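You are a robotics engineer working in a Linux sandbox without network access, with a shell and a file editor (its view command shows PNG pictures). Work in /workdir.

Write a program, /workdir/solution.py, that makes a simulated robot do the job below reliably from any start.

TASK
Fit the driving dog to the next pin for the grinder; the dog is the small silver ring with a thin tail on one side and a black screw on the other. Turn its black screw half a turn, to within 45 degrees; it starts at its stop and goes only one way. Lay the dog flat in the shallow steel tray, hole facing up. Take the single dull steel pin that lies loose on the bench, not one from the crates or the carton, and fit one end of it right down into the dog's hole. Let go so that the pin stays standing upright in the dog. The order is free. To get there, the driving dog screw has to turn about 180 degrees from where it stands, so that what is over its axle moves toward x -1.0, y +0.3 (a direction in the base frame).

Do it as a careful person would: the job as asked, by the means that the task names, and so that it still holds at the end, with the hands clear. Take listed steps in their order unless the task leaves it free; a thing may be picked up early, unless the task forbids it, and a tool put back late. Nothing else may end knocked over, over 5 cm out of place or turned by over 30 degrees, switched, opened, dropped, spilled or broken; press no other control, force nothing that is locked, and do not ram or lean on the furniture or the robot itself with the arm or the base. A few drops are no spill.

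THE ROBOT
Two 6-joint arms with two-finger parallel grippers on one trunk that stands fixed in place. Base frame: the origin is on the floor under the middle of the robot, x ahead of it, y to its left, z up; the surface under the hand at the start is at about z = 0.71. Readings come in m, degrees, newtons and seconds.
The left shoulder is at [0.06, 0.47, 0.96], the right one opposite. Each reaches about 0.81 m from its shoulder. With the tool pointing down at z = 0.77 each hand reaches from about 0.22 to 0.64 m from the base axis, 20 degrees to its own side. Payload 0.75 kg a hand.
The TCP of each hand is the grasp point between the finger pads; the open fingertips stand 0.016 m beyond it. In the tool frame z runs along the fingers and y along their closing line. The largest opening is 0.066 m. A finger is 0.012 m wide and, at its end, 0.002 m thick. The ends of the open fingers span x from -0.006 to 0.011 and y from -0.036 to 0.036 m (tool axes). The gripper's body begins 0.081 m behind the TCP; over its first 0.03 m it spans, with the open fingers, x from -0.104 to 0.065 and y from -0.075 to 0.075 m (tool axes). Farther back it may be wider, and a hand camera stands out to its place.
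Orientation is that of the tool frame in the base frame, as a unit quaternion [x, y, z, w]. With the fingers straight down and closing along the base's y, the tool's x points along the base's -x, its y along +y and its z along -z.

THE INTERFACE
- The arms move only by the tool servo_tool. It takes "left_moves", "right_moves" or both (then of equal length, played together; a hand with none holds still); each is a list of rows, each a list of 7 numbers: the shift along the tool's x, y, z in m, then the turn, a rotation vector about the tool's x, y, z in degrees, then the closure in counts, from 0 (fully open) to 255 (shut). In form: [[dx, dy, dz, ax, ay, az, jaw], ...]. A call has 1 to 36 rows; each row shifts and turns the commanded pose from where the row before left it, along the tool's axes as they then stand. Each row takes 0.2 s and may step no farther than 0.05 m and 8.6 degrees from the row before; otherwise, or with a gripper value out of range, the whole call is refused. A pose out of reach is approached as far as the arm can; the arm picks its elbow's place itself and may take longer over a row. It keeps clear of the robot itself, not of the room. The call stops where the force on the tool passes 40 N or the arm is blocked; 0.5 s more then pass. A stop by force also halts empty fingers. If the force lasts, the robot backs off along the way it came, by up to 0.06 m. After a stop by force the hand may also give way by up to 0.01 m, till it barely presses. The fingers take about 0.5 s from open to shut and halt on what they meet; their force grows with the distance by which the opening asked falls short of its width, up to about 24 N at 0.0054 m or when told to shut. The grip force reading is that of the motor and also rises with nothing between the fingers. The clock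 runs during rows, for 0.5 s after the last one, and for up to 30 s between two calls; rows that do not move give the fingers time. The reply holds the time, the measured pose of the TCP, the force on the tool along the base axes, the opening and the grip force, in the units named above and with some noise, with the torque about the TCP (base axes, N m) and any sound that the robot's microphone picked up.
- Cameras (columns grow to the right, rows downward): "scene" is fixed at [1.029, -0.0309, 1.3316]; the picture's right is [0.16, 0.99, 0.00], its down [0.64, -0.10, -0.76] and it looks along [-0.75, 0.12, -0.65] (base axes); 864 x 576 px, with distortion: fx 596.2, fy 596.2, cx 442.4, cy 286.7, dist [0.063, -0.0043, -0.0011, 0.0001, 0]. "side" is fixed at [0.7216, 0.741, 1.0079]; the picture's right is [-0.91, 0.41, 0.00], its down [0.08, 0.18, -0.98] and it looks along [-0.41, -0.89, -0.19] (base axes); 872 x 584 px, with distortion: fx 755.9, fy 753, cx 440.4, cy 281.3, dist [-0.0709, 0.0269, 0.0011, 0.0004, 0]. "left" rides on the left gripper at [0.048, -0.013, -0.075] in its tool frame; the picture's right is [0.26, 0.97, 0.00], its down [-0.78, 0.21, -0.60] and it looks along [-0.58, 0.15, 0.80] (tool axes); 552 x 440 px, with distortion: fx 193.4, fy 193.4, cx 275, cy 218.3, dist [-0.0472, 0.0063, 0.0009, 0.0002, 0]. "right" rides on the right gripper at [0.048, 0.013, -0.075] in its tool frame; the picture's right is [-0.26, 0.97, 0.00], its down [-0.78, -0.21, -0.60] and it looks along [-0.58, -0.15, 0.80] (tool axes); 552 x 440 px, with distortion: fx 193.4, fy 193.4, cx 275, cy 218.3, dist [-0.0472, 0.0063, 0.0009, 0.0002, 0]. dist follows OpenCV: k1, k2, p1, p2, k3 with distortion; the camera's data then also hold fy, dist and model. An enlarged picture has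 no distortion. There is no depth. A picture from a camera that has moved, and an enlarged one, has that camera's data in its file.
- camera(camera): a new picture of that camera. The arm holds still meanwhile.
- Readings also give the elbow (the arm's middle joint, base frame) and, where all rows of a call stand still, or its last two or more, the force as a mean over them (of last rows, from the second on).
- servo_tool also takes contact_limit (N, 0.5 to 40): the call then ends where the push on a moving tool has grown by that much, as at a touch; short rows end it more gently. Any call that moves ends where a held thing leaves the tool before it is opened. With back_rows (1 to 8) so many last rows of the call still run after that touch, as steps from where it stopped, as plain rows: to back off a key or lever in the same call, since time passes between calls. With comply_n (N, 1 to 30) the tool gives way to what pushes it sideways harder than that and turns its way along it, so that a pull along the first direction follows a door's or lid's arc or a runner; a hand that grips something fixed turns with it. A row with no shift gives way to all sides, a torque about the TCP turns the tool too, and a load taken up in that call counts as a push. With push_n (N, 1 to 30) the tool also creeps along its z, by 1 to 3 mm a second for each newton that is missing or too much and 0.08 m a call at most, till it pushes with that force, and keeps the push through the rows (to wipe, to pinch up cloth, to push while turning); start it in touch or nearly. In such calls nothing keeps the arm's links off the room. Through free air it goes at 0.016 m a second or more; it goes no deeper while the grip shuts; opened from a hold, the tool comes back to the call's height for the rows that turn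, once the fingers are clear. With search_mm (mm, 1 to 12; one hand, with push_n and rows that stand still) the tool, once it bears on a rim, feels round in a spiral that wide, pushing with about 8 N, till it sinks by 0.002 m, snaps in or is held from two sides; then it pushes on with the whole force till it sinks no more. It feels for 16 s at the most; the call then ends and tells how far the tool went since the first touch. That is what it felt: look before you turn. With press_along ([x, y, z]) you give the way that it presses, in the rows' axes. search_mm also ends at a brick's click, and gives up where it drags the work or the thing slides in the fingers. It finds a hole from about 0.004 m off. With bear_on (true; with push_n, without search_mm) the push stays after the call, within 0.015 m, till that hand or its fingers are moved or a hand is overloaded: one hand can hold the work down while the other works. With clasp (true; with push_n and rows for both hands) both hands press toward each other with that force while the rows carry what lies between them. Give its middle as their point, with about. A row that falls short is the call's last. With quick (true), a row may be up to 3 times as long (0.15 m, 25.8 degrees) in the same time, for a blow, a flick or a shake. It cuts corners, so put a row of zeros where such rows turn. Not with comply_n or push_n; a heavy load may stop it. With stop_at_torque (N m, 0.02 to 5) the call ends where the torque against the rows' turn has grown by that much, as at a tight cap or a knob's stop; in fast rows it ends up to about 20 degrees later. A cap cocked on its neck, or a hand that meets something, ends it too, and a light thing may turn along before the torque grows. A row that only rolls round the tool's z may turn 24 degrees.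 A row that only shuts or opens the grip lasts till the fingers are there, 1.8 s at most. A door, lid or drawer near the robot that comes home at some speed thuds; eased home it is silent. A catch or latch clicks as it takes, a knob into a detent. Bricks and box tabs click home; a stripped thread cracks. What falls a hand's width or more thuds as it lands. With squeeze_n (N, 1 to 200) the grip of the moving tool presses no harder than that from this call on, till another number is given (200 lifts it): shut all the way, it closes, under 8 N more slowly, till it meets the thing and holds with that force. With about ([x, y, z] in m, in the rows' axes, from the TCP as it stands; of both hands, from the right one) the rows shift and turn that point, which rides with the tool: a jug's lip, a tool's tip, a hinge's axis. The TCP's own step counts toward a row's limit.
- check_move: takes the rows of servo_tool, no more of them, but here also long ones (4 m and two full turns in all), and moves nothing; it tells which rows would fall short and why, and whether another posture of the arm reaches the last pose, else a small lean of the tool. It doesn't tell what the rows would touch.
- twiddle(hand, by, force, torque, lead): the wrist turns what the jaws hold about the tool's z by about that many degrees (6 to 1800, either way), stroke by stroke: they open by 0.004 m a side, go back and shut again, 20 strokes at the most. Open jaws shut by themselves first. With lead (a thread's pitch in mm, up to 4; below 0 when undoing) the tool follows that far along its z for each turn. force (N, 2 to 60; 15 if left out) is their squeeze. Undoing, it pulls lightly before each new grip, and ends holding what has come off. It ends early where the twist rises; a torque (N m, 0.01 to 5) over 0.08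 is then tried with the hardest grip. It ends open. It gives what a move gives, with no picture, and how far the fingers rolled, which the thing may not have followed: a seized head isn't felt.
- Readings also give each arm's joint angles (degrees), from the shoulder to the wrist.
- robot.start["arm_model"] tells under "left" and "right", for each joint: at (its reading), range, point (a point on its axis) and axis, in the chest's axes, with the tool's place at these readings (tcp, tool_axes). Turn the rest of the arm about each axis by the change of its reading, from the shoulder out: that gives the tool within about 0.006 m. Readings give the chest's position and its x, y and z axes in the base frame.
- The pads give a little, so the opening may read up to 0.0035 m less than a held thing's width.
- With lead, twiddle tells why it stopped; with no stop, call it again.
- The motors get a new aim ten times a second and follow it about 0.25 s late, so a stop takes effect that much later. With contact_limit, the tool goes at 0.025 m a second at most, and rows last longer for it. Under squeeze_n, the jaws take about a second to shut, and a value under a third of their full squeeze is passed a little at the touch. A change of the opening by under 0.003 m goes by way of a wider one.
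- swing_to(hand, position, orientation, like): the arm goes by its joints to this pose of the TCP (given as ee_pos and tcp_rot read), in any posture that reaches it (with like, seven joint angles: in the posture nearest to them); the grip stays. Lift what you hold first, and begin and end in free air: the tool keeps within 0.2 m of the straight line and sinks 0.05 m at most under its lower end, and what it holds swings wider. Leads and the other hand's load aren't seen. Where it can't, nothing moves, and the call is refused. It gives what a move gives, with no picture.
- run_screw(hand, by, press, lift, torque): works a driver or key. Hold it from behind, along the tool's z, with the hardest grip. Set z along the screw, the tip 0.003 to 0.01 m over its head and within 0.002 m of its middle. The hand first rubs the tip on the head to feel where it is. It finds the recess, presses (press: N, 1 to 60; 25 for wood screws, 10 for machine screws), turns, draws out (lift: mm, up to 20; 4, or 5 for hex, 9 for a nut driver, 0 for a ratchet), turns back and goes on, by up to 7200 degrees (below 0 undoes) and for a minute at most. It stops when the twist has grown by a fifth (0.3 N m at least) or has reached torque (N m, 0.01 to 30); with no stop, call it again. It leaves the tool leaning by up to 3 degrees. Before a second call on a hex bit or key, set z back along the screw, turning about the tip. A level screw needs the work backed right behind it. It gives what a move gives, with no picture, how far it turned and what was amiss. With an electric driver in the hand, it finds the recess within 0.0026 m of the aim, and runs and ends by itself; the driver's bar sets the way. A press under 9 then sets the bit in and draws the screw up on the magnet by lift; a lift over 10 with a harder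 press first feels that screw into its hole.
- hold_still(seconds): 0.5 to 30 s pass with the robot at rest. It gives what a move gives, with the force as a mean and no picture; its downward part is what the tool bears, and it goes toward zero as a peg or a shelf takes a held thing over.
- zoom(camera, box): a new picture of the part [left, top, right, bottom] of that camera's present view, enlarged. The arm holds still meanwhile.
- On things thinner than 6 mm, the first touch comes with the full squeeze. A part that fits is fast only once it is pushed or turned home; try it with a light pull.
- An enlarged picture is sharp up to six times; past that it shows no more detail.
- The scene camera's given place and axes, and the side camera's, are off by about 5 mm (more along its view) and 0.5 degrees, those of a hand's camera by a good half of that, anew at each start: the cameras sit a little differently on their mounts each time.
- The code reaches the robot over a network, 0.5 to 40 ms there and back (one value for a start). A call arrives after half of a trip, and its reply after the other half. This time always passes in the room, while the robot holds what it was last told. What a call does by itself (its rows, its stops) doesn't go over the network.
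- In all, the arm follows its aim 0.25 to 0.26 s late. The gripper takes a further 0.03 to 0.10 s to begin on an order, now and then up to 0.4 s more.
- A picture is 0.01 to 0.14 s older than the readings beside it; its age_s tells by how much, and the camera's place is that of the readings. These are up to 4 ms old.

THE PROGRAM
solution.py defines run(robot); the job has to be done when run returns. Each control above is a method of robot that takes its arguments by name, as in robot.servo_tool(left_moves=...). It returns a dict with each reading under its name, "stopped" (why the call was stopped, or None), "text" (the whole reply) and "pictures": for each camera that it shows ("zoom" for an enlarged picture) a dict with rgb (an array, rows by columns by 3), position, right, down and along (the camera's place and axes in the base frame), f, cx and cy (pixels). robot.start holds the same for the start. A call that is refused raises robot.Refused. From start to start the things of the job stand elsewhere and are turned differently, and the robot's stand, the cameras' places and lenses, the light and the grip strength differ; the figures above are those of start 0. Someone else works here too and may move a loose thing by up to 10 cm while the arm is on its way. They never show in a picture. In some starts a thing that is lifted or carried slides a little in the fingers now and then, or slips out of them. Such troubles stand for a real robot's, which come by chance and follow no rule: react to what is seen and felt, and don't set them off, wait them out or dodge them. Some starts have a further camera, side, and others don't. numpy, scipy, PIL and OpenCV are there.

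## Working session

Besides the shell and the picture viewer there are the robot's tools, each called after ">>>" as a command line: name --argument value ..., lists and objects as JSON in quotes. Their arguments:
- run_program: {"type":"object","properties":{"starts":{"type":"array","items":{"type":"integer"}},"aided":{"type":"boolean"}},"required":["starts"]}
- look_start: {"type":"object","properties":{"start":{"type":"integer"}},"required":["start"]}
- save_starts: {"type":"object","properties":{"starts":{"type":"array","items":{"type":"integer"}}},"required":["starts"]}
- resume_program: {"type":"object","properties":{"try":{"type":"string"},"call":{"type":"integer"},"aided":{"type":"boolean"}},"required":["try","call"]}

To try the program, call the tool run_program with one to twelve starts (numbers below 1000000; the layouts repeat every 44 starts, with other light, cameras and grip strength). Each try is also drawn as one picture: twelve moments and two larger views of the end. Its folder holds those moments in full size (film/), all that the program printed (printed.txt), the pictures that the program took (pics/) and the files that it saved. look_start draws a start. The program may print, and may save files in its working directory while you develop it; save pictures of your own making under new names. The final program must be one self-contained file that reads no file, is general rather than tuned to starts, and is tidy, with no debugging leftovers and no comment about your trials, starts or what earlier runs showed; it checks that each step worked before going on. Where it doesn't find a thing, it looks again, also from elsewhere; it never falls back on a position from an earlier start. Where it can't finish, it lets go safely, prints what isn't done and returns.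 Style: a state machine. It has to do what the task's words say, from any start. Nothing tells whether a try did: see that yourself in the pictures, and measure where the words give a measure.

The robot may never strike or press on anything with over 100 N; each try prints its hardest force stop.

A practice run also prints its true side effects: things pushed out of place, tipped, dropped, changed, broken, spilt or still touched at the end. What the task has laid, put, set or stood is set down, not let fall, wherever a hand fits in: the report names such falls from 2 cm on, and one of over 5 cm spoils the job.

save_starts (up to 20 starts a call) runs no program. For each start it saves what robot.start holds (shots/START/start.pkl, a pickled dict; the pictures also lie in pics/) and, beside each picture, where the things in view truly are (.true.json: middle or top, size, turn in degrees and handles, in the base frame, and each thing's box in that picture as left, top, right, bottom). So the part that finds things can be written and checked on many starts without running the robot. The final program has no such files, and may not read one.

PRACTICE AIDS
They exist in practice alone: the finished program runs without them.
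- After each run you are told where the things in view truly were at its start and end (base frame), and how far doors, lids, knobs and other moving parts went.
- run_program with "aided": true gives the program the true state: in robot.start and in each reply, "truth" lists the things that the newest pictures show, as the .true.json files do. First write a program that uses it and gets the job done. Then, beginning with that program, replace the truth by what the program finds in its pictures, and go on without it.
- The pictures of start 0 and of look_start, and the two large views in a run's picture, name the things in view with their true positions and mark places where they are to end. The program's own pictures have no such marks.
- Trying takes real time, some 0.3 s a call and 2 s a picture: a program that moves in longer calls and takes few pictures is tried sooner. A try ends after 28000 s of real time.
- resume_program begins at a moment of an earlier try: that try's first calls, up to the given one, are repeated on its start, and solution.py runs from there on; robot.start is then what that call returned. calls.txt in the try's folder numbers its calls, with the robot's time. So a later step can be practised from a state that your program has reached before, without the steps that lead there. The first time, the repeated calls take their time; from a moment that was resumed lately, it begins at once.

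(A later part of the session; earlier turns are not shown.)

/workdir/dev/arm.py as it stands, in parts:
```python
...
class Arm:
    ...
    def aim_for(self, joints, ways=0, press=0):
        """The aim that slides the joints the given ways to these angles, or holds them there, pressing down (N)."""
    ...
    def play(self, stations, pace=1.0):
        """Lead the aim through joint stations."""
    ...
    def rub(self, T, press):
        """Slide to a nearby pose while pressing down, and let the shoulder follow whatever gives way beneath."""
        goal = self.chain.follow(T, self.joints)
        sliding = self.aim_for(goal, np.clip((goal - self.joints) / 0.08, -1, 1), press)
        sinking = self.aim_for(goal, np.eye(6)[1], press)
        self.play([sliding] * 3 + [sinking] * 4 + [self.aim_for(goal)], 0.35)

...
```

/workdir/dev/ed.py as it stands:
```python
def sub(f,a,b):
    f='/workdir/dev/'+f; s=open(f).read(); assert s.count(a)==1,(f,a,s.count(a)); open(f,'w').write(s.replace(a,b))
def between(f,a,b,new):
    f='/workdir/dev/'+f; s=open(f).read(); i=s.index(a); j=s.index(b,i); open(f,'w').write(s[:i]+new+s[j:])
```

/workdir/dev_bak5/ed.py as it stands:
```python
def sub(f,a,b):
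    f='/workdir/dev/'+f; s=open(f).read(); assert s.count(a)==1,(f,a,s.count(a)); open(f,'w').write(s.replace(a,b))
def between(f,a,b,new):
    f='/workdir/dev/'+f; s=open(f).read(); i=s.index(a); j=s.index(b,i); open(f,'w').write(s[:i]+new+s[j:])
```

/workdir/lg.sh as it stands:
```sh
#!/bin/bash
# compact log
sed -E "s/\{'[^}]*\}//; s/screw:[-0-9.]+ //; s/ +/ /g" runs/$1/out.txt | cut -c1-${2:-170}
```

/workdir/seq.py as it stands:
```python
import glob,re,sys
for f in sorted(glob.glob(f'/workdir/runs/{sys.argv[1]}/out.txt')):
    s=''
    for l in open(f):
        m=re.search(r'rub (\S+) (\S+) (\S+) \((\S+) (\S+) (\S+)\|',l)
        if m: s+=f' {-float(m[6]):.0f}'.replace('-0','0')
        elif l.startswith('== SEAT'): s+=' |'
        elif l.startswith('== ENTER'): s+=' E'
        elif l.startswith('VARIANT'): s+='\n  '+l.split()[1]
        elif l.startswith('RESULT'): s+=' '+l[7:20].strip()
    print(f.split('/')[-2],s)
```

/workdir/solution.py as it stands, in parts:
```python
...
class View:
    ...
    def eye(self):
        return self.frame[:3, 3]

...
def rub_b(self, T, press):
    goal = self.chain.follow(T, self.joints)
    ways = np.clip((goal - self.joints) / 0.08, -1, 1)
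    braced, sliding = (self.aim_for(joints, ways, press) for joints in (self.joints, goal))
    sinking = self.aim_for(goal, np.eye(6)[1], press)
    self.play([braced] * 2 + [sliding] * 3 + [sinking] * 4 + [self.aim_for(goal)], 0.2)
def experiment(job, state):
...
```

```bash
cd /workdir/dev; cp -r /workdir/dev /workdir/dev_bak6; python3 - <<'E'
from ed import *
sub('arm.py','''        sliding = self.aim_for(goal, np.clip((goal - self.joints) / 0.08, -1, 1), press)
        sinking = self.aim_for(goal, np.eye(6)[1], press)
        self.play([sliding] * 3 + [sinking] * 4 + [self.aim_for(goal)], 0.35)''','''        ways = np.clip((goal - self.joints) / 0.08, -1, 1)
        braced, sliding = (self.aim_for(joints, ways, press) for joints in (self.joints, goal))
        sinking = self.aim_for(goal, np.eye(6)[1], press)
        self.play([braced] * 2 + [sliding] * 3 + [sinking] * 4 + [self.aim_for(goal)], 0.2)''')
E
python3 build.py; grep -n "def rub" -A8 ../solution.py | head -30
```

```text
896:    def rub(self, T, press):
897-        """Slide to a nearby pose while pressing down, and let the shoulder follow whatever gives way beneath."""
898-        goal = self.chain.follow(T, self.joints)
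899-        ways = np.clip((goal - self.joints) / 0.08, -1, 1)
900-        braced, sliding = (self.aim_for(joints, ways, press) for joints in (self.joints, goal))
901-        sinking = self.aim_for(goal, np.eye(6)[1], press)
902-        self.play([braced] * 2 + [sliding] * 3 + [sinking] * 4 + [self.aim_for(goal)], 0.2)
903-
904-    def set_opening(self, width):
--
1603:    def rub(self, ahead, aside, lean, press):
1604-        self.holder.rub(self.standing((ahead, aside, self.foot[2]), lean), press)
1605-        trace("      rub", ahead, aside, lean, *where(self))
1606-
1607-    def regauge(self, doubt, end=PIN.HALF):
1608-        """Correct by sight where the hole is in the holding arm's reckoning, and how the pin stands in its fingers."""
1609-        arm, astray = self.holder, pose(self.world.hole - self.mouth[:3, 3])
1610-        gauged = self.eyes.gauge(astray @ arm.held, end, doubt)
1611-        if gauged is None:
```

>>> run_program --starts '[181,157,176,144,145,146,147,148,149,150,151,152]'

```text
start 181: the program ran to its end; ended at 303 s after 124 calls; force stops 0; side effects: none; picture: runs/058_start181/film.png
truly, at the start (base frame, m): driving dog screw middle [0.287, 0.026, 0.717], turned to 0.0 degrees (shut 0.0, open 450.0); driving dog middle [0.282, -0.018, 0.717], turned 84.0 degrees; steel tray top [0.569, -0.139, 0.713], turned -141.0 degrees; unground steel pin middle [0.344, -0.149, 0.716], turned -120.0 degrees; driving dog bore top [0.284, -0.002, 0.71], turned 64.0 degrees; steel tray middle [0.569, -0.139, 0.722], turned -141.0 degrees; tool drawer middle [0.415, -0.2, 0.607], slid to 0.0 (shut 0.0, open 0.3); rubber stamp middle [0.75, -0.12, 0.749], turned 90.0 degrees
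truly, at the end (base frame, m): driving dog screw middle [0.549, -0.138, 0.721], turned to 180.7 degrees (shut 0.0, open 450.0); driving dog middle [0.539, -0.182, 0.721], turned 77.0 degrees; steel tray top [0.569, -0.139, 0.713], turned -141.0 degrees; unground steel pin middle [0.543, -0.166, 0.789], turned 125.0 degrees; driving dog bore top [0.543, -0.166, 0.714], turned 57.0 degrees; red reject bin middle [0.63, -0.49, 0.772], turned -90.0 degrees; grey pin crate middle [0.668, 0.639, 0.858], turned 97.0 degrees; lower grey crate middle [0.668, 0.639, 0.761], turned 97.0 degrees; steel tray middle [0.569, -0.139, 0.722], turned -141.0 degrees
truly, parts that move: driving dog screw turns from 0 (shut) to 450 (open) degrees: 0 at the start, 0 to 180.7 on the way, 180.7 at the end; tool drawer slides from 0 (shut) to 300 (open) mm: 0 at the start, 0 to 0 on the way, 0 at the end; supplies drawer slides from 0 (shut) to 300 (open) mm: 0 at the start, 0 to 0 on the way, 0 at the end; screw tip slides from 0 (shut) to 1 (open) mm: 0.5 at the start, 0.5 to 0.5 on the way, 0.5 at the end; comparator arm turns from 0 (shut) to 100 (open) degrees: 100 at the start, 100 to 100 on the way, 100 at the end
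Done: the screw is turned by 180 degrees and the pin stands in the dog, in the tray.

start 157: the program ran to its end; ended at 308 s after 125 calls; force stops 0; side effects: none; picture: runs/058_start157/film.png
truly, at the start (base frame, m): driving dog screw middle [0.517, -0.006, 0.717], turned to 0.0 degrees (shut 0.0, open 450.0); driving dog middle [0.53, -0.049, 0.717], turned 107.0 degrees; steel tray top [0.586, -0.27, 0.713], turned -180.0 degrees; unground steel pin middle [0.369, -0.192, 0.716], turned -8.0 degrees; driving dog bore top [0.525, -0.033, 0.71], turned 87.0 degrees; steel tray middle [0.586, -0.27, 0.722], turned -180.0 degrees; tool drawer middle [0.47, -0.188, 0.607], slid to 0.0 (shut 0.0, open 0.3); red reject bin middle [0.417, -0.545, 0.772], turned -135.0 degrees
truly, at the end (base frame, m): driving dog screw middle [0.571, -0.288, 0.721], turned to 180.3 degrees (shut 0.0, open 450.0); driving dog middle [0.543, -0.253, 0.721], turned -51.0 degrees; steel tray top [0.586, -0.27, 0.713], turned -180.0 degrees; unground steel pin middle [0.553, -0.265, 0.789], turned 83.0 degrees; driving dog bore top [0.553, -0.265, 0.714], turned -71.0 degrees; red reject bin middle [0.417, -0.545, 0.772], turned -135.0 degrees; steel tray middle [0.586, -0.27, 0.722], turned -180.0 degrees; index card middle [0.658, -0.46, 0.711], turned -135.0 degrees; ink pad middle [0.601, -0.629, 0.718], turned 135.0 degrees; rubber stamp middle [0.764, -0.368, 0.749], turned 45.0 degrees
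truly, parts that move: driving dog screw turns from 0 (shut) to 450 (open) degrees: 0 at the start, 0 to 180.3 on the way, 180.3 at the end; tool drawer slides from 0 (shut) to 300 (open) mm: 0 at the start, 0 to 0 on the way, 0 at the end; supplies drawer slides from 0 (shut) to 300 (open) mm: 0 at the start, 0 to 0 on the way, 0 at the end; screw tip slides from 0 (shut) to 1 (open) mm: 0.5 at the start, 0.5 to 0.5 on the way, 0.5 at the end
Done: the screw is turned by 180 degrees and the pin stands in the dog, in the tray.

start 176: the program ran to its end; ended at 434 s after 173 calls; force stops 0; side effects: none; picture: runs/058_start176/film.png
truly, at the start (base frame, m): driving dog screw middle [0.35, 0.061, 0.717], turned to 0.0 degrees (shut 0.0, open 450.0); driving dog middle [0.337, 0.018, 0.717], turned 73.0 degrees; steel tray top [0.58, 0.113, 0.713], turned -35.0 degrees; unground steel pin middle [0.289, -0.187, 0.716], turned -151.0 degrees; driving dog bore top [0.342, 0.034, 0.71], turned 53.0 degrees; steel tray middle [0.58, 0.113, 0.722], turned -35.0 degrees; tool drawer middle [0.415, -0.15, 0.607], slid to 0.0 (shut 0.0, open 0.3); supplies drawer middle [0.415, 0.35, 0.607], slid to 0.0 (shut 0.0, open 0.3)
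truly, at the end (base frame, m): driving dog screw middle [0.554, 0.088, 0.721], turned to 178.9 degrees (shut 0.0, open 450.0); driving dog middle [0.518, 0.114, 0.721], turned -36.0 degrees; steel tray top [0.58, 0.113, 0.713], turned -35.0 degrees; unground steel pin middle [0.531, 0.105, 0.789], turned -38.0 degrees; driving dog bore top [0.531, 0.105, 0.714], turned -56.0 degrees; red reject bin middle [0.63, -0.44, 0.772], turned -90.0 degrees; grey pin crate middle [0.668, 0.689, 0.858], turned 97.0 degrees
truly, parts that move: driving dog screw turns from 0 (shut) to 450 (open) degrees: 0 at the start, 0 to 178.9 on the way, 178.9 at the end; tool drawer slides from 0 (shut) to 300 (open) mm: 0 at the start, 0 to 0 on the way, 0 at the end; supplies drawer slides from 0 (shut) to 300 (open) mm: 0 at the start, 0 to 0 on the way, 0 at the end; screw tip slides from 0 (shut) to 1 (open) mm: 0.5 at the start, 0.5 to 0.5 on the way, 0.5 at the end; comparator arm turns from 0 (shut) to 100 (open) degrees: 100 at the start, 100 to 100 on the way, 100 at the end
GRIP: the dog doesn't show where it was
GRIP: the left arm was stopped: stopped in row 8 (left hand): the held thing left the tool; the commanded pose is now the measured one
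Done: the screw is turned by 180 degrees and the pin stands in the dog, in the tray.

start 144: the program ran to its end; ended at 316 s after 124 calls; force stops 0; side effects: none; picture: runs/058_start144/film.png
truly, at the start (base frame, m): driving dog screw middle [0.319, 0.028, 0.717], turned to 0.0 degrees (shut 0.0, open 450.0); driving dog middle [0.311, -0.016, 0.717], turned 80.0 degrees; steel tray top [0.508, -0.029, 0.713], turned 175.0 degrees; unground steel pin middle [0.238, -0.189, 0.716], turned -97.0 degrees; driving dog bore top [0.314, 0.0, 0.71], turned 60.0 degrees; steel tray middle [0.508, -0.029, 0.722], turned 175.0 degrees; supplies drawer middle [0.415, 0.35, 0.607], slid to 0.0 (shut 0.0, open 0.3); rubber stamp middle [0.75, -0.07, 0.749], turned 90.0 degrees; index card middle [0.74, -0.21, 0.711], turned -90.0 degrees; red reject bin middle [0.63, -0.44, 0.772], turned -90.0 degrees
truly, at the end (base frame, m): driving dog screw middle [0.518, -0.046, 0.721], turned to 181.1 degrees (shut 0.0, open 450.0); driving dog middle [0.474, -0.037, 0.721], turned -12.0 degrees; steel tray top [0.508, -0.029, 0.713], turned 175.0 degrees; unground steel pin middle [0.49, -0.041, 0.789], turned 66.0 degrees; driving dog bore top [0.491, -0.041, 0.714], turned -32.0 degrees; red reject bin middle [0.63, -0.44, 0.772], turned -90.0 degrees; grey pin crate middle [0.668, 0.689, 0.858], turned 97.0 degrees
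truly, parts that move: driving dog screw turns from 0 (shut) to 450 (open) degrees: 0 at the start, 0 to 181.1 on the way, 181.1 at the end; supplies drawer slides from 0 (shut) to 300 (open) mm: 0 at the start, 0 to 0 on the way, 0 at the end; screw tip slides from 0 (shut) to 1 (open) mm: 0.5 at the start, 0.5 to 0.5 on the way, 0.5 at the end; tool drawer slides from 0 (shut) to 300 (open) mm: 0 at the start, 0 to 0 on the way, 0 at the end; comparator arm turns from 0 (shut) to 100 (open) degrees: 100 at the start, 100 to 100 on the way, 100 at the end
Done: the screw is turned by 180 degrees and the pin stands in the dog, in the tray.

start 145: the program ran to its end; ended at 315 s after 126 calls; force stops 0; side effects: none; picture: runs/058_start145/film.png
truly, at the start (base frame, m): driving dog screw middle [0.456, 0.077, 0.717], turned to 0.0 degrees (shut 0.0, open 450.0); driving dog middle [0.431, 0.039, 0.717], turned 57.0 degrees; steel tray top [0.616, -0.174, 0.713], turned -149.0 degrees; unground steel pin middle [0.364, -0.149, 0.716], turned 100.0 degrees; driving dog bore top [0.44, 0.053, 0.71], turned 37.0 degrees; steel tray middle [0.616, -0.174, 0.722], turned -149.0 degrees; tool drawer middle [0.465, -0.2, 0.607], slid to 0.0 (shut 0.0, open 0.3); supplies drawer middle [0.465, 0.3, 0.607], slid to 0.0 (shut 0.0, open 0.3)
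truly, at the end (base frame, m): driving dog screw middle [0.598, -0.171, 0.721], turned to 180.4 degrees (shut 0.0, open 450.0); driving dog middle [0.579, -0.212, 0.721], turned 64.0 degrees; steel tray top [0.616, -0.174, 0.713], turned -149.0 degrees; unground steel pin middle [0.586, -0.197, 0.789], turned 156.0 degrees; driving dog bore top [0.586, -0.197, 0.714], turned 44.0 degrees; red reject bin middle [0.68, -0.49, 0.772], turned -90.0 degrees; grey pin crate middle [0.718, 0.639, 0.858], turned 97.0 degrees; ground steel pin middle [0.723, 0.647, 0.832], turned 7.0 degrees; ground steel pin middle [0.721, 0.659, 0.832], turned 7.0 degrees; ground steel pin middle [0.718, 0.671, 0.832], turned -173.0 degrees; steel tray middle [0.616, -0.174, 0.722], turned -149.0 degrees; ground steel pin middle [0.718, 0.684, 0.832], turned -173.0 degrees; ground steel pin middle [0.714, 0.695, 0.832], turned -173.0 degrees
truly, parts that move: driving dog screw turns from 0 (shut) to 450 (open) degrees: 0 at the start, 0 to 180.4 on the way, 180.4 at the end; tool drawer slides from 0 (shut) to 300 (open) mm: 0 at the start, 0 to 0 on the way, 0 at the end; supplies drawer slides from 0 (shut) to 300 (open) mm: 0 at the start, 0 to 0 on the way, 0 at the end; screw tip slides from 0 (shut) to 1 (open) mm: 0.5 at the start, 0.5 to 0.5 on the way, 0.5 at the end; comparator plunger slides from 0 (shut) to 5 (open) mm: -0 at the start, -0 to -0 on the way, -0 at the end
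Done: the screw is turned by 180 degrees and the pin stands in the dog, in the tray.

start 146: the program ran to its end; ended at 355 s after 146 calls; force stops 0; side effects: none; picture: runs/058_start146/film.png
truly, at the start (base frame, m): driving dog screw middle [0.347, 0.147, 0.717], turned to 0.0 degrees (shut 0.0, open 450.0); driving dog middle [0.303, 0.139, 0.717], turned 9.0 degrees; steel tray top [0.537, 0.041, 0.713], turned 17.0 degrees; unground steel pin middle [0.284, -0.152, 0.716], turned -116.0 degrees; driving dog bore top [0.319, 0.142, 0.71], turned -11.0 degrees; steel tray middle [0.537, 0.041, 0.722], turned 17.0 degrees; tool drawer middle [0.415, -0.05, 0.607], slid to 0.0 (shut 0.0, open 0.3); supplies drawer middle [0.415, 0.45, 0.607], slid to 0.0 (shut 0.0, open 0.3)
truly, at the end (base frame, m): driving dog screw middle [0.493, -0.014, 0.721], turned to 179.6 degrees (shut 0.0, open 450.0); driving dog middle [0.486, 0.031, 0.721], turned -82.0 degrees; steel tray top [0.536, 0.041, 0.713], turned 17.0 degrees; unground steel pin middle [0.489, 0.015, 0.789], turned 115.0 degrees; driving dog bore top [0.489, 0.015, 0.714], turned -102.0 degrees; red reject bin middle [0.63, -0.34, 0.772], turned -90.0 degrees
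truly, parts that move: driving dog screw turns from 0 (shut) to 450 (open) degrees: 0 at the start, 0 to 179.6 on the way, 179.6 at the end; tool drawer slides from 0 (shut) to 300 (open) mm: 0 at the start, 0 to 0 on the way, 0 at the end; supplies drawer slides from 0 (shut) to 300 (open) mm: 0 at the start, 0 to 0 on the way, 0 at the end; comparator plunger slides from 0 (shut) to 5 (open) mm: -0 at the start, -0 to -0 on the way, -0 at the end; screw tip slides from 0 (shut) to 1 (open) mm: 0.5 at the start, 0.5 to 0.5 on the way, 0.5 at the end
Done: the screw is turned by 180 degrees and the pin stands in the dog, in the tray.

start 147: the program ran to its end; ended at 354 s after 135 calls; force stops 0; side effects: none; picture: runs/058_start147/film.png
truly, at the start (base frame, m): driving dog screw middle [0.329, -0.091, 0.717], turned to 0.0 degrees (shut 0.0, open 450.0); driving dog middle [0.289, -0.07, 0.717], turned -27.0 degrees; steel tray top [0.502, -0.071, 0.713], turned 44.0 degrees; unground steel pin middle [0.357, -0.254, 0.716], turned 29.0 degrees; driving dog bore top [0.304, -0.078, 0.71], turned -47.0 degrees; steel tray middle [0.502, -0.071, 0.722], turned 44.0 degrees; red reject bin middle [0.63, -0.49, 0.772], turned -90.0 degrees; tool drawer middle [0.415, -0.2, 0.607], slid to 0.0 (shut 0.0, open 0.3)
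truly, at the end (base frame, m): driving dog screw middle [0.504, -0.126, 0.721], turned to 181.1 degrees (shut 0.0, open 450.0); driving dog middle [0.475, -0.092, 0.721], turned -49.0 degrees; steel tray top [0.502, -0.071, 0.713], turned 44.0 degrees; unground steel pin middle [0.485, -0.104, 0.789], turned -139.0 degrees; driving dog bore top [0.485, -0.104, 0.714], turned -69.0 degrees; red reject bin middle [0.63, -0.49, 0.772], turned -90.0 degrees; grey pin crate middle [0.668, 0.639, 0.858], turned 97.0 degrees; lower grey crate middle [0.668, 0.639, 0.761], turned 97.0 degrees
truly, parts that move: driving dog screw turns from 0 (shut) to 450 (open) degrees: 0 at the start, 0 to 181.1 on the way, 181.1 at the end; tool drawer slides from 0 (shut) to 300 (open) mm: 0 at the start, 0 to 0 on the way, 0 at the end; supplies drawer slides from 0 (shut) to 300 (open) mm: 0 at the start, 0 to 0 on the way, 0 at the end; comparator plunger slides from 0 (shut) to 5 (open) mm: -0 at the start, -0 to -0 on the way, -0 at the end; screw tip slides from 0 (shut) to 1 (open) mm: 0.5 at the start, 0.5 to 0.5 on the way, 0.5 at the end
GRIP: the dog doesn't show where it was
Done: the screw is turned by 180 degrees and the pin stands in the dog, in the tray.

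start 148: the program ran to its end; ended at 393 s after 158 calls; force stops 0; side effects: none; picture: runs/058_start148/film.png
truly, at the start (base frame, m): driving dog screw middle [0.327, -0.047, 0.717], turned to 0.0 degrees (shut 0.0, open 450.0); driving dog middle [0.327, -0.002, 0.717], turned -90.0 degrees; steel tray top [0.498, -0.025, 0.713], turned -159.0 degrees; unground steel pin middle [0.285, -0.18, 0.716], turned -135.0 degrees; driving dog bore top [0.327, -0.019, 0.71], turned -110.0 degrees; steel tray middle [0.498, -0.025, 0.722], turned -159.0 degrees; red reject bin middle [0.63, -0.44, 0.772], turned -90.0 degrees; tool drawer middle [0.415, -0.15, 0.607], slid to 0.0 (shut 0.0, open 0.3); supplies drawer middle [0.415, 0.35, 0.607], slid to 0.0 (shut 0.0, open 0.3); rubber stamp middle [0.75, -0.07, 0.749], turned 90.0 degrees; index card middle [0.74, -0.21, 0.711], turned -90.0 degrees
truly, at the end (base frame, m): driving dog screw middle [0.443, -0.006, 0.721], turned to 180.2 degrees (shut 0.0, open 450.0); driving dog middle [0.452, -0.05, 0.721], turned 102.0 degrees; steel tray top [0.498, -0.025, 0.713], turned -159.0 degrees; unground steel pin middle [0.449, -0.034, 0.789], turned 127.0 degrees; driving dog bore top [0.449, -0.034, 0.714], turned 82.0 degrees; red reject bin middle [0.63, -0.44, 0.772], turned -90.0 degrees; grey pin crate middle [0.668, 0.689, 0.858], turned 97.0 degrees
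truly, parts that move: driving dog screw turns from 0 (shut) to 450 (open) degrees: 0 at the start, 0 to 180.2 on the way, 180.2 at the end; tool drawer slides from 0 (shut) to 300 (open) mm: 0 at the start, 0 to 0 on the way, 0 at the end; supplies drawer slides from 0 (shut) to 300 (open) mm: 0 at the start, 0 to 0 on the way, 0 at the end; screw tip slides from 0 (shut) to 1 (open) mm: 0.5 at the start, 0.5 to 0.5 on the way, 0.5 at the end
GRIP: the dog doesn't show where it was
Done: the screw is turned by 180 degrees and the pin stands in the dog, in the tray.

start 149: the program ran to its end; ended at 313 s after 125 calls; force stops 0; side effects: none; picture: runs/058_start149/film.png
truly, at the start (base frame, m): driving dog screw middle [0.282, -0.098, 0.717], turned to 0.0 degrees (shut 0.0, open 450.0); driving dog middle [0.291, -0.054, 0.717], turned -102.0 degrees; steel tray top [0.482, 0.008, 0.713], turned -173.0 degrees; unground steel pin middle [0.371, -0.149, 0.716], turned 11.0 degrees; driving dog bore top [0.288, -0.07, 0.71], turned -122.0 degrees; steel tray middle [0.482, 0.008, 0.722], turned -173.0 degrees; tool drawer middle [0.415, -0.1, 0.607], slid to 0.0 (shut 0.0, open 0.3); red reject bin middle [0.63, -0.39, 0.772], turned -90.0 degrees
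truly, at the end (base frame, m): driving dog screw middle [0.422, -0.034, 0.721], turned to 180.9 degrees (shut 0.0, open 450.0); driving dog middle [0.436, 0.009, 0.721], turned -107.0 degrees; steel tray top [0.482, 0.008, 0.713], turned -173.0 degrees; unground steel pin middle [0.431, -0.007, 0.789], turned 151.0 degrees; driving dog bore top [0.431, -0.007, 0.714], turned -127.0 degrees; red reject bin middle [0.63, -0.39, 0.772], turned -90.0 degrees; supplies drawer middle [0.415, 0.4, 0.607], slid to 0.0 (shut 0.0, open 0.3); grey pin crate middle [0.668, 0.739, 0.858], turned 97.0 degrees
truly, parts that move: driving dog screw turns from 0 (shut) to 450 (open) degrees: 0 at the start, 0 to 180.9 on the way, 180.9 at the end; tool drawer slides from 0 (shut) to 300 (open) mm: 0 at the start, 0 to 0 on the way, 0 at the end; supplies drawer slides from 0 (shut) to 300 (open) mm: 0 at the start, 0 to 0 on the way, 0 at the end; comparator plunger slides from 0 (shut) to 5 (open) mm: -0 at the start, -0 to -0 on the way, -0 at the end; screw tip slides from 0 (shut) to 1 (open) mm: 0.5 at the start, 0.5 to 0.5 on the way, 0.5 at the end
Done: the screw is turned by 180 degrees and the pin stands in the dog, in the tray.

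start 150: the program ran to its end; ended at 308 s after 126 calls; force stops 0; side effects: none; picture: runs/058_start150/film.png
truly, at the start (base frame, m): driving dog screw middle [0.37, -0.121, 0.717], turned to 0.0 degrees (shut 0.0, open 450.0); driving dog middle [0.381, -0.165, 0.717], turned 103.0 degrees; steel tray top [0.557, -0.183, 0.713], turned 76.0 degrees; unground steel pin middle [0.327, -0.283, 0.716], turned 6.0 degrees; driving dog bore top [0.377, -0.149, 0.71], turned 83.0 degrees; steel tray middle [0.557, -0.183, 0.722], turned 76.0 degrees; tool drawer middle [0.415, -0.2, 0.607], slid to 0.0 (shut 0.0, open 0.3); red reject bin middle [0.63, -0.49, 0.772], turned -90.0 degrees; supplies drawer middle [0.415, 0.3, 0.607], slid to 0.0 (shut 0.0, open 0.3); rubber stamp middle [0.75, -0.12, 0.749], turned 90.0 degrees; comparator plunger middle [0.861, 0.08, 0.879], slid to -0.0 (shut 0.0, open 0.005)
truly, at the end (base frame, m): driving dog screw middle [0.552, -0.173, 0.721], turned to 180.0 degrees (shut 0.0, open 450.0); driving dog middle [0.536, -0.215, 0.721], turned 69.0 degrees; steel tray top [0.557, -0.183, 0.713], turned 76.0 degrees; unground steel pin middle [0.542, -0.2, 0.789], turned -18.0 degrees; driving dog bore top [0.542, -0.199, 0.714], turned 49.0 degrees; red reject bin middle [0.63, -0.49, 0.772], turned -90.0 degrees; grey pin crate middle [0.668, 0.639, 0.858], turned 97.0 degrees; steel tray middle [0.557, -0.183, 0.722], turned 76.0 degrees; lower grey crate middle [0.668, 0.639, 0.761], turned 97.0 degrees
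truly, parts that move: driving dog screw turns from 0 (shut) to 450 (open) degrees: 0 at the start, 0 to 180 on the way, 180 at the end; tool drawer slides from 0 (shut) to 300 (open) mm: 0 at the start, 0 to 0 on the way, 0 at the end; supplies drawer slides from 0 (shut) to 300 (open) mm: 0 at the start, 0 to 0 on the way, 0 at the end; comparator plunger slides from 0 (shut) to 5 (open) mm: -0 at the start, -0 to -0 on the way, -0 at the end; screw tip slides from 0 (shut) to 1 (open) mm: 0.5 at the start, 0.5 to 0.5 on the way, 0.5 at the end
Done: the screw is turned by 180 degrees and the pin stands in the dog, in the tray.

start 151: the program ran to its end; ended at 324 s after 126 calls; force stops 0; side effects: none; picture: runs/058_start151/film.png
truly, at the start (base frame, m): driving dog screw middle [0.316, 0.119, 0.717], turned to 0.0 degrees (shut 0.0, open 450.0); driving dog middle [0.314, 0.075, 0.717], turned 87.0 degrees; steel tray top [0.549, 0.06, 0.713], turned -48.0 degrees; unground steel pin middle [0.435, -0.156, 0.716], turned 80.0 degrees; driving dog bore top [0.315, 0.091, 0.71], turned 67.0 degrees; steel tray middle [0.549, 0.06, 0.722], turned -48.0 degrees; tool drawer middle [0.415, -0.1, 0.607], slid to 0.0 (shut 0.0, open 0.3); comparator plunger middle [0.861, 0.18, 0.879], slid to -0.0 (shut 0.0, open 0.005)
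truly, at the end (base frame, m): driving dog screw middle [0.544, 0.016, 0.721], turned to 180.4 degrees (shut 0.0, open 450.0); driving dog middle [0.531, 0.059, 0.721], turned -74.0 degrees; steel tray top [0.549, 0.06, 0.713], turned -48.0 degrees; unground steel pin middle [0.536, 0.043, 0.789], turned 125.0 degrees; driving dog bore top [0.536, 0.043, 0.714], turned -94.0 degrees; red reject bin middle [0.63, -0.39, 0.772], turned -90.0 degrees; grey pin crate middle [0.668, 0.739, 0.858], turned 97.0 degrees
truly, parts that move: driving dog screw turns from 0 (shut) to 450 (open) degrees: 0 at the start, 0 to 180.4 on the way, 180.4 at the end; tool drawer slides from 0 (shut) to 300 (open) mm: 0 at the start, 0 to 0 on the way, 0 at the end; comparator plunger slides from 0 (shut) to 5 (open) mm: -0 at the start, -0 to -0 on the way, -0 at the end; comparator arm turns from 0 (shut) to 100 (open) degrees: 100 at the start, 100 to 100 on the way, 100 at the end; comparator needle turns from -140 (shut) to 140 (open) degrees: -135 at the start, -135 to -135 on the way, -135 at the end; screw tip slides from 0 (shut) to 1 (open) mm: 0.5 at the start, 0.5 to 0.5 on the way, 0.5 at the end
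Done: the screw is turned by 180 degrees and the pin stands in the dog, in the tray.

start 152: the program ran to its end; ended at 527 s after 220 calls; force stops 0; side effects: none; picture: runs/058_start152/film.png
truly, at the start (base frame, m): driving dog screw middle [0.314, -0.054, 0.717], turned to 0.0 degrees (shut 0.0, open 450.0); driving dog middle [0.276, -0.03, 0.717], turned -32.0 degrees; steel tray top [0.568, 0.083, 0.713], turned -110.0 degrees; unground steel pin middle [0.367, -0.142, 0.716], turned -131.0 degrees; driving dog bore top [0.29, -0.039, 0.71], turned -52.0 degrees; steel tray middle [0.568, 0.083, 0.722], turned -110.0 degrees; tool drawer middle [0.415, -0.15, 0.607], slid to 0.0 (shut 0.0, open 0.3); red reject bin middle [0.63, -0.44, 0.772], turned -90.0 degrees
truly, at the end (base frame, m): driving dog screw middle [0.56, 0.012, 0.721], turned to 181.5 degrees (shut 0.0, open 450.0); driving dog middle [0.541, 0.053, 0.721], turned -66.0 degrees; steel tray top [0.568, 0.083, 0.713], turned -110.0 degrees; unground steel pin middle [0.548, 0.038, 0.789], turned 132.0 degrees; driving dog bore top [0.548, 0.038, 0.714], turned -86.0 degrees; red reject bin middle [0.63, -0.44, 0.772], turned -90.0 degrees; grey pin crate middle [0.668, 0.689, 0.858], turned 97.0 degrees; ground steel pin middle [0.673, 0.697, 0.832], turned 7.0 degrees; ground steel pin middle [0.67, 0.709, 0.832], turned 7.0 degrees; ground steel pin middle [0.668, 0.721, 0.832], turned -173.0 degrees; ground steel pin middle [0.667, 0.715, 0.822], turned -173.0 degrees
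truly, parts that move: driving dog screw turns from 0 (shut) to 450 (open) degrees: 0 at the start, 0 to 181.5 on the way, 181.5 at the end; tool drawer slides from 0 (shut) to 300 (open) mm: 0 at the start, 0 to 0 on the way, 0 at the end; supplies drawer slides from 0 (shut) to 300 (open) mm: 0 at the start, 0 to 0 on the way, 0 at the end; comparator arm turns from 0 (shut) to 100 (open) degrees: 100 at the start, 100 to 100 on the way, 100 at the end; screw tip slides from 0 (shut) to 1 (open) mm: 0.5 at the start, 0.5 to 0.5 on the way, 0.5 at the end
GRIP: the dog doesn't show where it was
GRIP: the dog has left the right hand
RECOVER: the right arm was stopped: stopped (right hand): the held thing left the tool; the commanded pose is now the measured one
Done: the screw is turned by 180 degrees and the pin stands in the dog, in the tray.
```

```bash
cd /workdir; python3 seq.py "058_*"; grep -l BUG runs/058_*/printed.txt; ./lg.sh 058_start152 170 | head -120
```

```text
058_start144  E 0 2 2 2 3 5 | 7 8 9 10 13 13
058_start145  E 0 3 5 | 7 8 10 13 13 14 14 14
058_start146  E 0 0 2 2 5 | 6 7 9 10 13 13
058_start147  E 0 0 2 2 2 2 4 | 6 8 8 10 12 13 13 14
058_start148  E 1 3 6 | 7 9 10 12 14 14
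058_start149  E -2 2 2 2 2 2 2 4 | 6 8 10 13 14 12
058_start150  E -1 2 4 | 6 7 8 11 13 13
058_start151  E 2 4 4 | 6 8 10 13 13 13
058_start152  E 0 0 1 2 2 3 5 | 7 8 10 13 13 14
058_start157  E 1 3 5 | 6 7 9 10 12 13 12 13
058_start176  E -1 2 5 | 7 9 12 13 14 14
058_start181  E 0 0 1 2 4 | 6 7 8 11 13 13
== PREPARE c=0 t=0 {} [0.0661, 0.0661] 
 [1] fingers q=0.74 seen=1.00 off [ 4.8 2.1 0.7 -0.1 -0. 0.2]
 [2] fingers q=0.73 seen=0.99 off [ 2. 5.2 -2. 0. 0. 0.1]
== SURVEY c=2 t=0 {} [0.0661, 0.0661] 
 candidate tray 0.64 [564.5 82.5 735. ] 70.5
 [3] scene tray q=0.73 seen=1.00 off [-2.6 4.6 -5.7 0.1 0.7 -0.5]
 sight scene tray [ 0. 0. 5.71 -0.13 -0.68 0. ] 0.4
 candidate dog 0.61 [287.5 -37.5 717. ] -32.00000000000001
 [4] scene dog q=0.76 seen=1.00 off [-1.3 1.1 -2.8 -0.1 -0.3 0.5]
 sight scene dog [ 0. 0. 2.75 0.05 0.26 -0. ] 0.1
 candidate pin 0.61 [ 364.5 -141.5 716. ] 51.0
 [5] scene pin q=0.55 seen=1.00 off [-1.8 2.3 0.5 -0.1 0.1 -1.6]
 sight scene pin [ 0. 0. -0.65 0.11 -0.1 -0. ] 0.0
 [6] left tray q=0.70 seen=1.00 off [15.4 3.2 3.8 2.1 -1.8 -1. ]
 sight left tray [-15.36 -3.23 -3.81 -2.14 1.78 0.99] 1.6
 [7] right tray q=0.67 seen=0.41 off [-28.3 22.1 7.7 2.6 0.1 2.2]
 sight right tray [ 28.29 -22.08 -7.67 -2.63 -0.09 -2.2 ] 3.3
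== CHOOSE c=8 t=0 [0.0661, 0.0661] 
== REACH c=8 t=0 [0.0661, 0.0661] 
 pick right dog False 16.7 [57.98 39. 82.59 18.88 59.46 77.57] [-0.26 0. -0.97] [-33.26 0. 9.99]
 travel left [10. 5. 85. 0. 85. 0.] miss [-0.24 -0.1 0.46 -0.02 -0.13 -0.2 ]
 travel right [57.98 39. 82.59 18.88 59.46 77.57] miss [ 0.05 0.1 -0.11 -0.07 0.14 -0.07]
 [8] right dog q=0.73 seen=1.00 off [ 3.2 -7.1 0.8 0.8 1.2 -1. ]
 sight right dog [-3.25 7.1 -0.79 -0.81 -1.22 1.04] 1.8
== GRIP c=13 t=41 [0.0661, 0.0661] 
 [9] right dog q=0.64 seen=0.83 off [ 0.8 -0.6 -0.1 0.2 0.6 -0.3]
 sight right dog [-0.82 0.59 0.09 -0.22 -0.6 0.34] 0.7
 at [ 0.52 0.11 -0.2 -0.04 0.04 -0.16]
 [10] right dog q=0.63 seen=0.49 off [ 0.8 -0.7 -0. 0.5 -0.2 0.1]
== CHOOSE c=21 t=55 [0.0661, 0.0056] 
== SET_ASIDE c=21 t=55 [0.0661, 0.0056] 
 travel right [ 58.44 42.3 84.69 11.42 39.37 150.11] miss [ 0.04 -0.03 -0.02 -0.32 0.02 0.29]
 [11] right dog q=0.72 seen=0.49 off [-0.1 0.1 0.2 0.1 -2.5 -0.2]
 [12] right dog q=0.71 seen=0.49 off [-0. 0. 0. -0.5 -3.1 -0. ]
 put [-0.02 1.23 0.44 0.49 0. -0.16]
 put [ 1.08 1.7 0.32 0.52 -0.32 -0.09]
 [13] right dog q=0.66 seen=1.00 off [-0.4 0.9 0.5 0.4 -0.2 0.1]
 sight right dog [ 0.43 -0.89 -0.45 -0.41 0.18 -0.09] 0.2
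== CHOOSE c=33 t=78 [0.0661, 0.0655] 
== REACH c=33 t=78 [0.0661, 0.0655] 
 pick left dog True 5.2 [ 50.45 33.85 99.18 40.5 34.76 -83.75] [ 0.5 0. -0.87] [-32.33 0. 12.48]
 travel right [10. 5. 85. 0. 85. 0.] miss [-0.1 0.08 0.12 0.1 0.12 -0.1 ]
 travel left [ 50.45 33.85 99.18 40.5 34.76 -83.75] miss [ 0.03 0. -0.06 -0.51 0.06 0.55]
 [14] left dog q=0.65 seen=1.00 off [-0.7 -1.6 -1.1 0.2 0.1 -0.4]
 sight left dog [ 0.69 1.59 1.1 -0.19 -0.11 0.37] 0.3
== GRIP c=38 t=96 [0.0661, 0.0655] 
 [15] left dog q=0.13 seen=0.68 off [ -20.2 -1.4 -4.9 0.5 0.4 -111. ]
SETBACK GRIP the dog doesn't show where it was 
== RECOVER c=41 t=102 [0.0174, 0.0655] 
== SURVEY c=44 t=108 [0.0655, 0.0655] 
 candidate dog 0.55 [260.5 -1.5 717. ] -32.00000000000001
 [16] scene dog q=0.76 seen=1.00 off [-0.2 0.5 -2.2 -0. -0.3 -1.4]
 sight scene dog [ 0. 0. 2.06 0.02 0.27 -0. ] 0.2
== CHOOSE c=46 t=108 [0.0655, 0.0655] 
== REACH c=46 t=108 [0.0655, 0.0655] 
 pick right dog False 17.2 [53.93 43.99 79.43 37.53 62.29 66.83] [-0.5 0. -0.87] [-34.33 0. 8.71]
 travel left [10. 5. 85. 0. 85. 0.] miss [-0.1 0.14 -0.45 -0.1 0.19 -0.3 ]
 travel right [53.93 43.99 79.43 37.53 62.29 66.83] miss [-0.01 0.13 -0.1 -0.03 -0.07 0.07]
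 [17] right dog q=0.74 seen=1.00 off [ 0.8 0.4 1.1 -0. -0.2 -0.2]
 sight right dog [-0.79 -0.36 -1.12 0.02 0.17 0.19] 0.4
== GRIP c=51 t=131 [0.0655, 0.0655] 
 [18] right dog q=0.73 seen=0.82 off [ 0.4 -0.6 -0.6 0.1 -0.7 -0.1]
 sight right dog [-0.37 0.57 0.57 -0.05 0.68 0.05] 0.6
 at [-0.27 -0.82 -0.76 0. 0.15 -0.11]
SETBACK GRIP the dog has left the right hand 
== RECOVER c=60 t=148 [0.0655, 0.0] 
SETBACK RECOVER the right arm was stopped: stopped (right hand): the held thing left the tool; the commanded pose is now the measured one 
== RECOVER c=61 t=149 [0.0655, 0.0] 
== SURVEY c=65 t=154 [0.0655, 0.0661] 
 candidate dog 0.19 [713. 299.5 717. ] 96.00000000000001
 [19] scene dog q=0.10 seen=1.00 off [ 1.3 3.4 -0.5 -0.5 -0.1 -7.5]
 candidate dog 0.16 [242.5 13.5 717. ] 119.99999999999999
 [20] scene dog q=0.19 seen=1.00 off [ 29.9 21. -25.4 -0.4 -0.6 31.7]
 candidate dog 0.14 [578. -19.5 717. ] -8.000000000000025
 [21] scene dog q=0.12 seen=0.87 off [ 4.8 5.2 15.8 0.1 -0.1 11.5]
 candidate dog 0.13 [ 344.5 -159.5 717. ] 64.0
 [22] scene dog q=0.11 seen=0.90 off [ 3.2 -0.4 8.5 -0.2 -0.1 -0.3]
 candidate dog 0.21 [405. -84. 717.] -72.00000000000001
 [23] left dog q=0.15 seen=0.55 off [ 1.8 -8.8 4.6 5.5 4.5 169.2]
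 candidate dog 0.16 [737. 287. 717.] -136.0
 [24] left dog q=0.13 seen=1.00 off [ -8. -21. -2.8 2.7 0.2 -93. ]
 candidate dog 0.12 [629. 141.5 717. ] 48.00000000000001
 [25] left dog q=0.20 seen=0.69 off [ 10.3 -18.3 10.8 2.9 2.5 21.5]
 candidate dog 0.11 [704. 311.5 717. ] 16.0
 [26] left dog q=0.11 seen=1.00 off [ 20.5 -23.1 17.9 1.3 -1.2 -142.1]
 candidate dog 0.24 [256. 12. 717.] -32.00000000000001
 [27] right dog q=0.71 seen=1.00 off [-0.5 -0.5 -0.9 -0.5 0.2 -3.6]
 sight right dog [ 0. 0. 0.8 0.54 -0.18 0. ] 0.2
== CHOOSE c=77 t=154 [0.0655, 0.0661] 
== REACH c=77 t=154 [0.0655, 0.0661] 
 pick right dog False 17.7 [55.29 44.62 78.17 37.95 61.05 70.04] [-0.5 0. -0.87] [-34.33 0. 8.71]
 travel right [55.29 44.62 78.17 37.95 61.05 70.04] miss [ 0.02 -0.19 0.15 -0.05 -0.04 0.16]
 [28] right dog q=0.73 seen=1.00 off [ 0.4 0.6 1.3 0.1 -0.2 -0.1]
 sight right dog [-0.4 -0.59 -1.25 -0.14 0.23 0.1 ] 0.6
== GRIP c=80 t=185 [0.0655, 0.0661] 
 [29] right dog q=0.70 seen=0.82 off [ 0.5 -0.3 -0.3 -0.1 -0.4 -0. ]
 sight right dog [-0.53 0.32 0.34 0.08 0.42 0.01] 0.4
 at [-0.15 -0.68 -0.75 -0.26 0.02 -0.23]
 [30] right dog q=0.63 seen=0.50 off [ 0.4 -0.2 0.3 -3.2 2.5 -0.6]
== CHOOSE c=89 t=199 [0.0655, 0.0056] 
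== SET_ASIDE c=89 t=199 [0.0655, 0.0056] 
 travel right [ 57.14 50.25 73.15 25.35 30.18 137.44] miss [ 0.12 -0.32 0.33 -0.06 -0.01 0.16]
 [31] right dog q=0.69 seen=0.52 off [ 0.2 0.1 0. -0.6 -4.8 0. ]
 [32] right dog q=0.66 seen=0.49 off [ 0.1 -0.1 -0. 0.3 2.2 -0. ]
 put [ 0.02 0.17 -0.42 0.26 -0.1 -0.1 ]
 put [ 1.28 2.06 -0.65 0.38 -0.14 0.16]
 [33] right dog q=0.63 seen=1.00 off [-0.3 0.6 0.2 -0.1 -0.1 0.1]
 sight right dog [ 0.3 -0.61 -0.2 0.06 0.12 -0.12] 0.0
== CHOOSE c=100 t=222 [0.0655, 0.0661] 
== REACH c=100 t=222 [0.0655, 0.0661] 
 pick left dog True 5.1 [ 40.46 30.64 105.71 43.69 37.45 -96.26] [ 0.5 0. -0.87] [-32.33 0. 12.48]
 travel right [10. 5. 85. 0. 85. 0.] miss [ 0.02 0.07 0.16 -0.09 0.19 -0. ]
 travel left [ 40.46 30.64 105.71 43.69 37.45 -96.26] miss [ 0.08 0.03 -0.26 -0.09 -0.01 0.36]
 [34] left dog q=0.64 seen=1.00 off [-0.2 -0.5 -0.3 0. 0.1 -0.3]
 sight left dog [ 0.18 0.46 0.26 -0.02 -0.06 0.26] 0.1
== GRIP c=105 t=239 [0.0655, 0.0661] 
 [35] left dog q=0.60 seen=0.72 off [ 0.2 -0.9 -0.5 -0.3 0.2 0.1]
 sight left dog [-0.23 0.92 0.51 0.29 -0.19 -0.08] 0.4
 at [-0.98 0.35 -0.79 0.11 0.13 -0.08]
 [36] left dog q=0.61 seen=0.13 off [ 1. -1.3 0.4 -0.6 -0.1 -0.6]
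```

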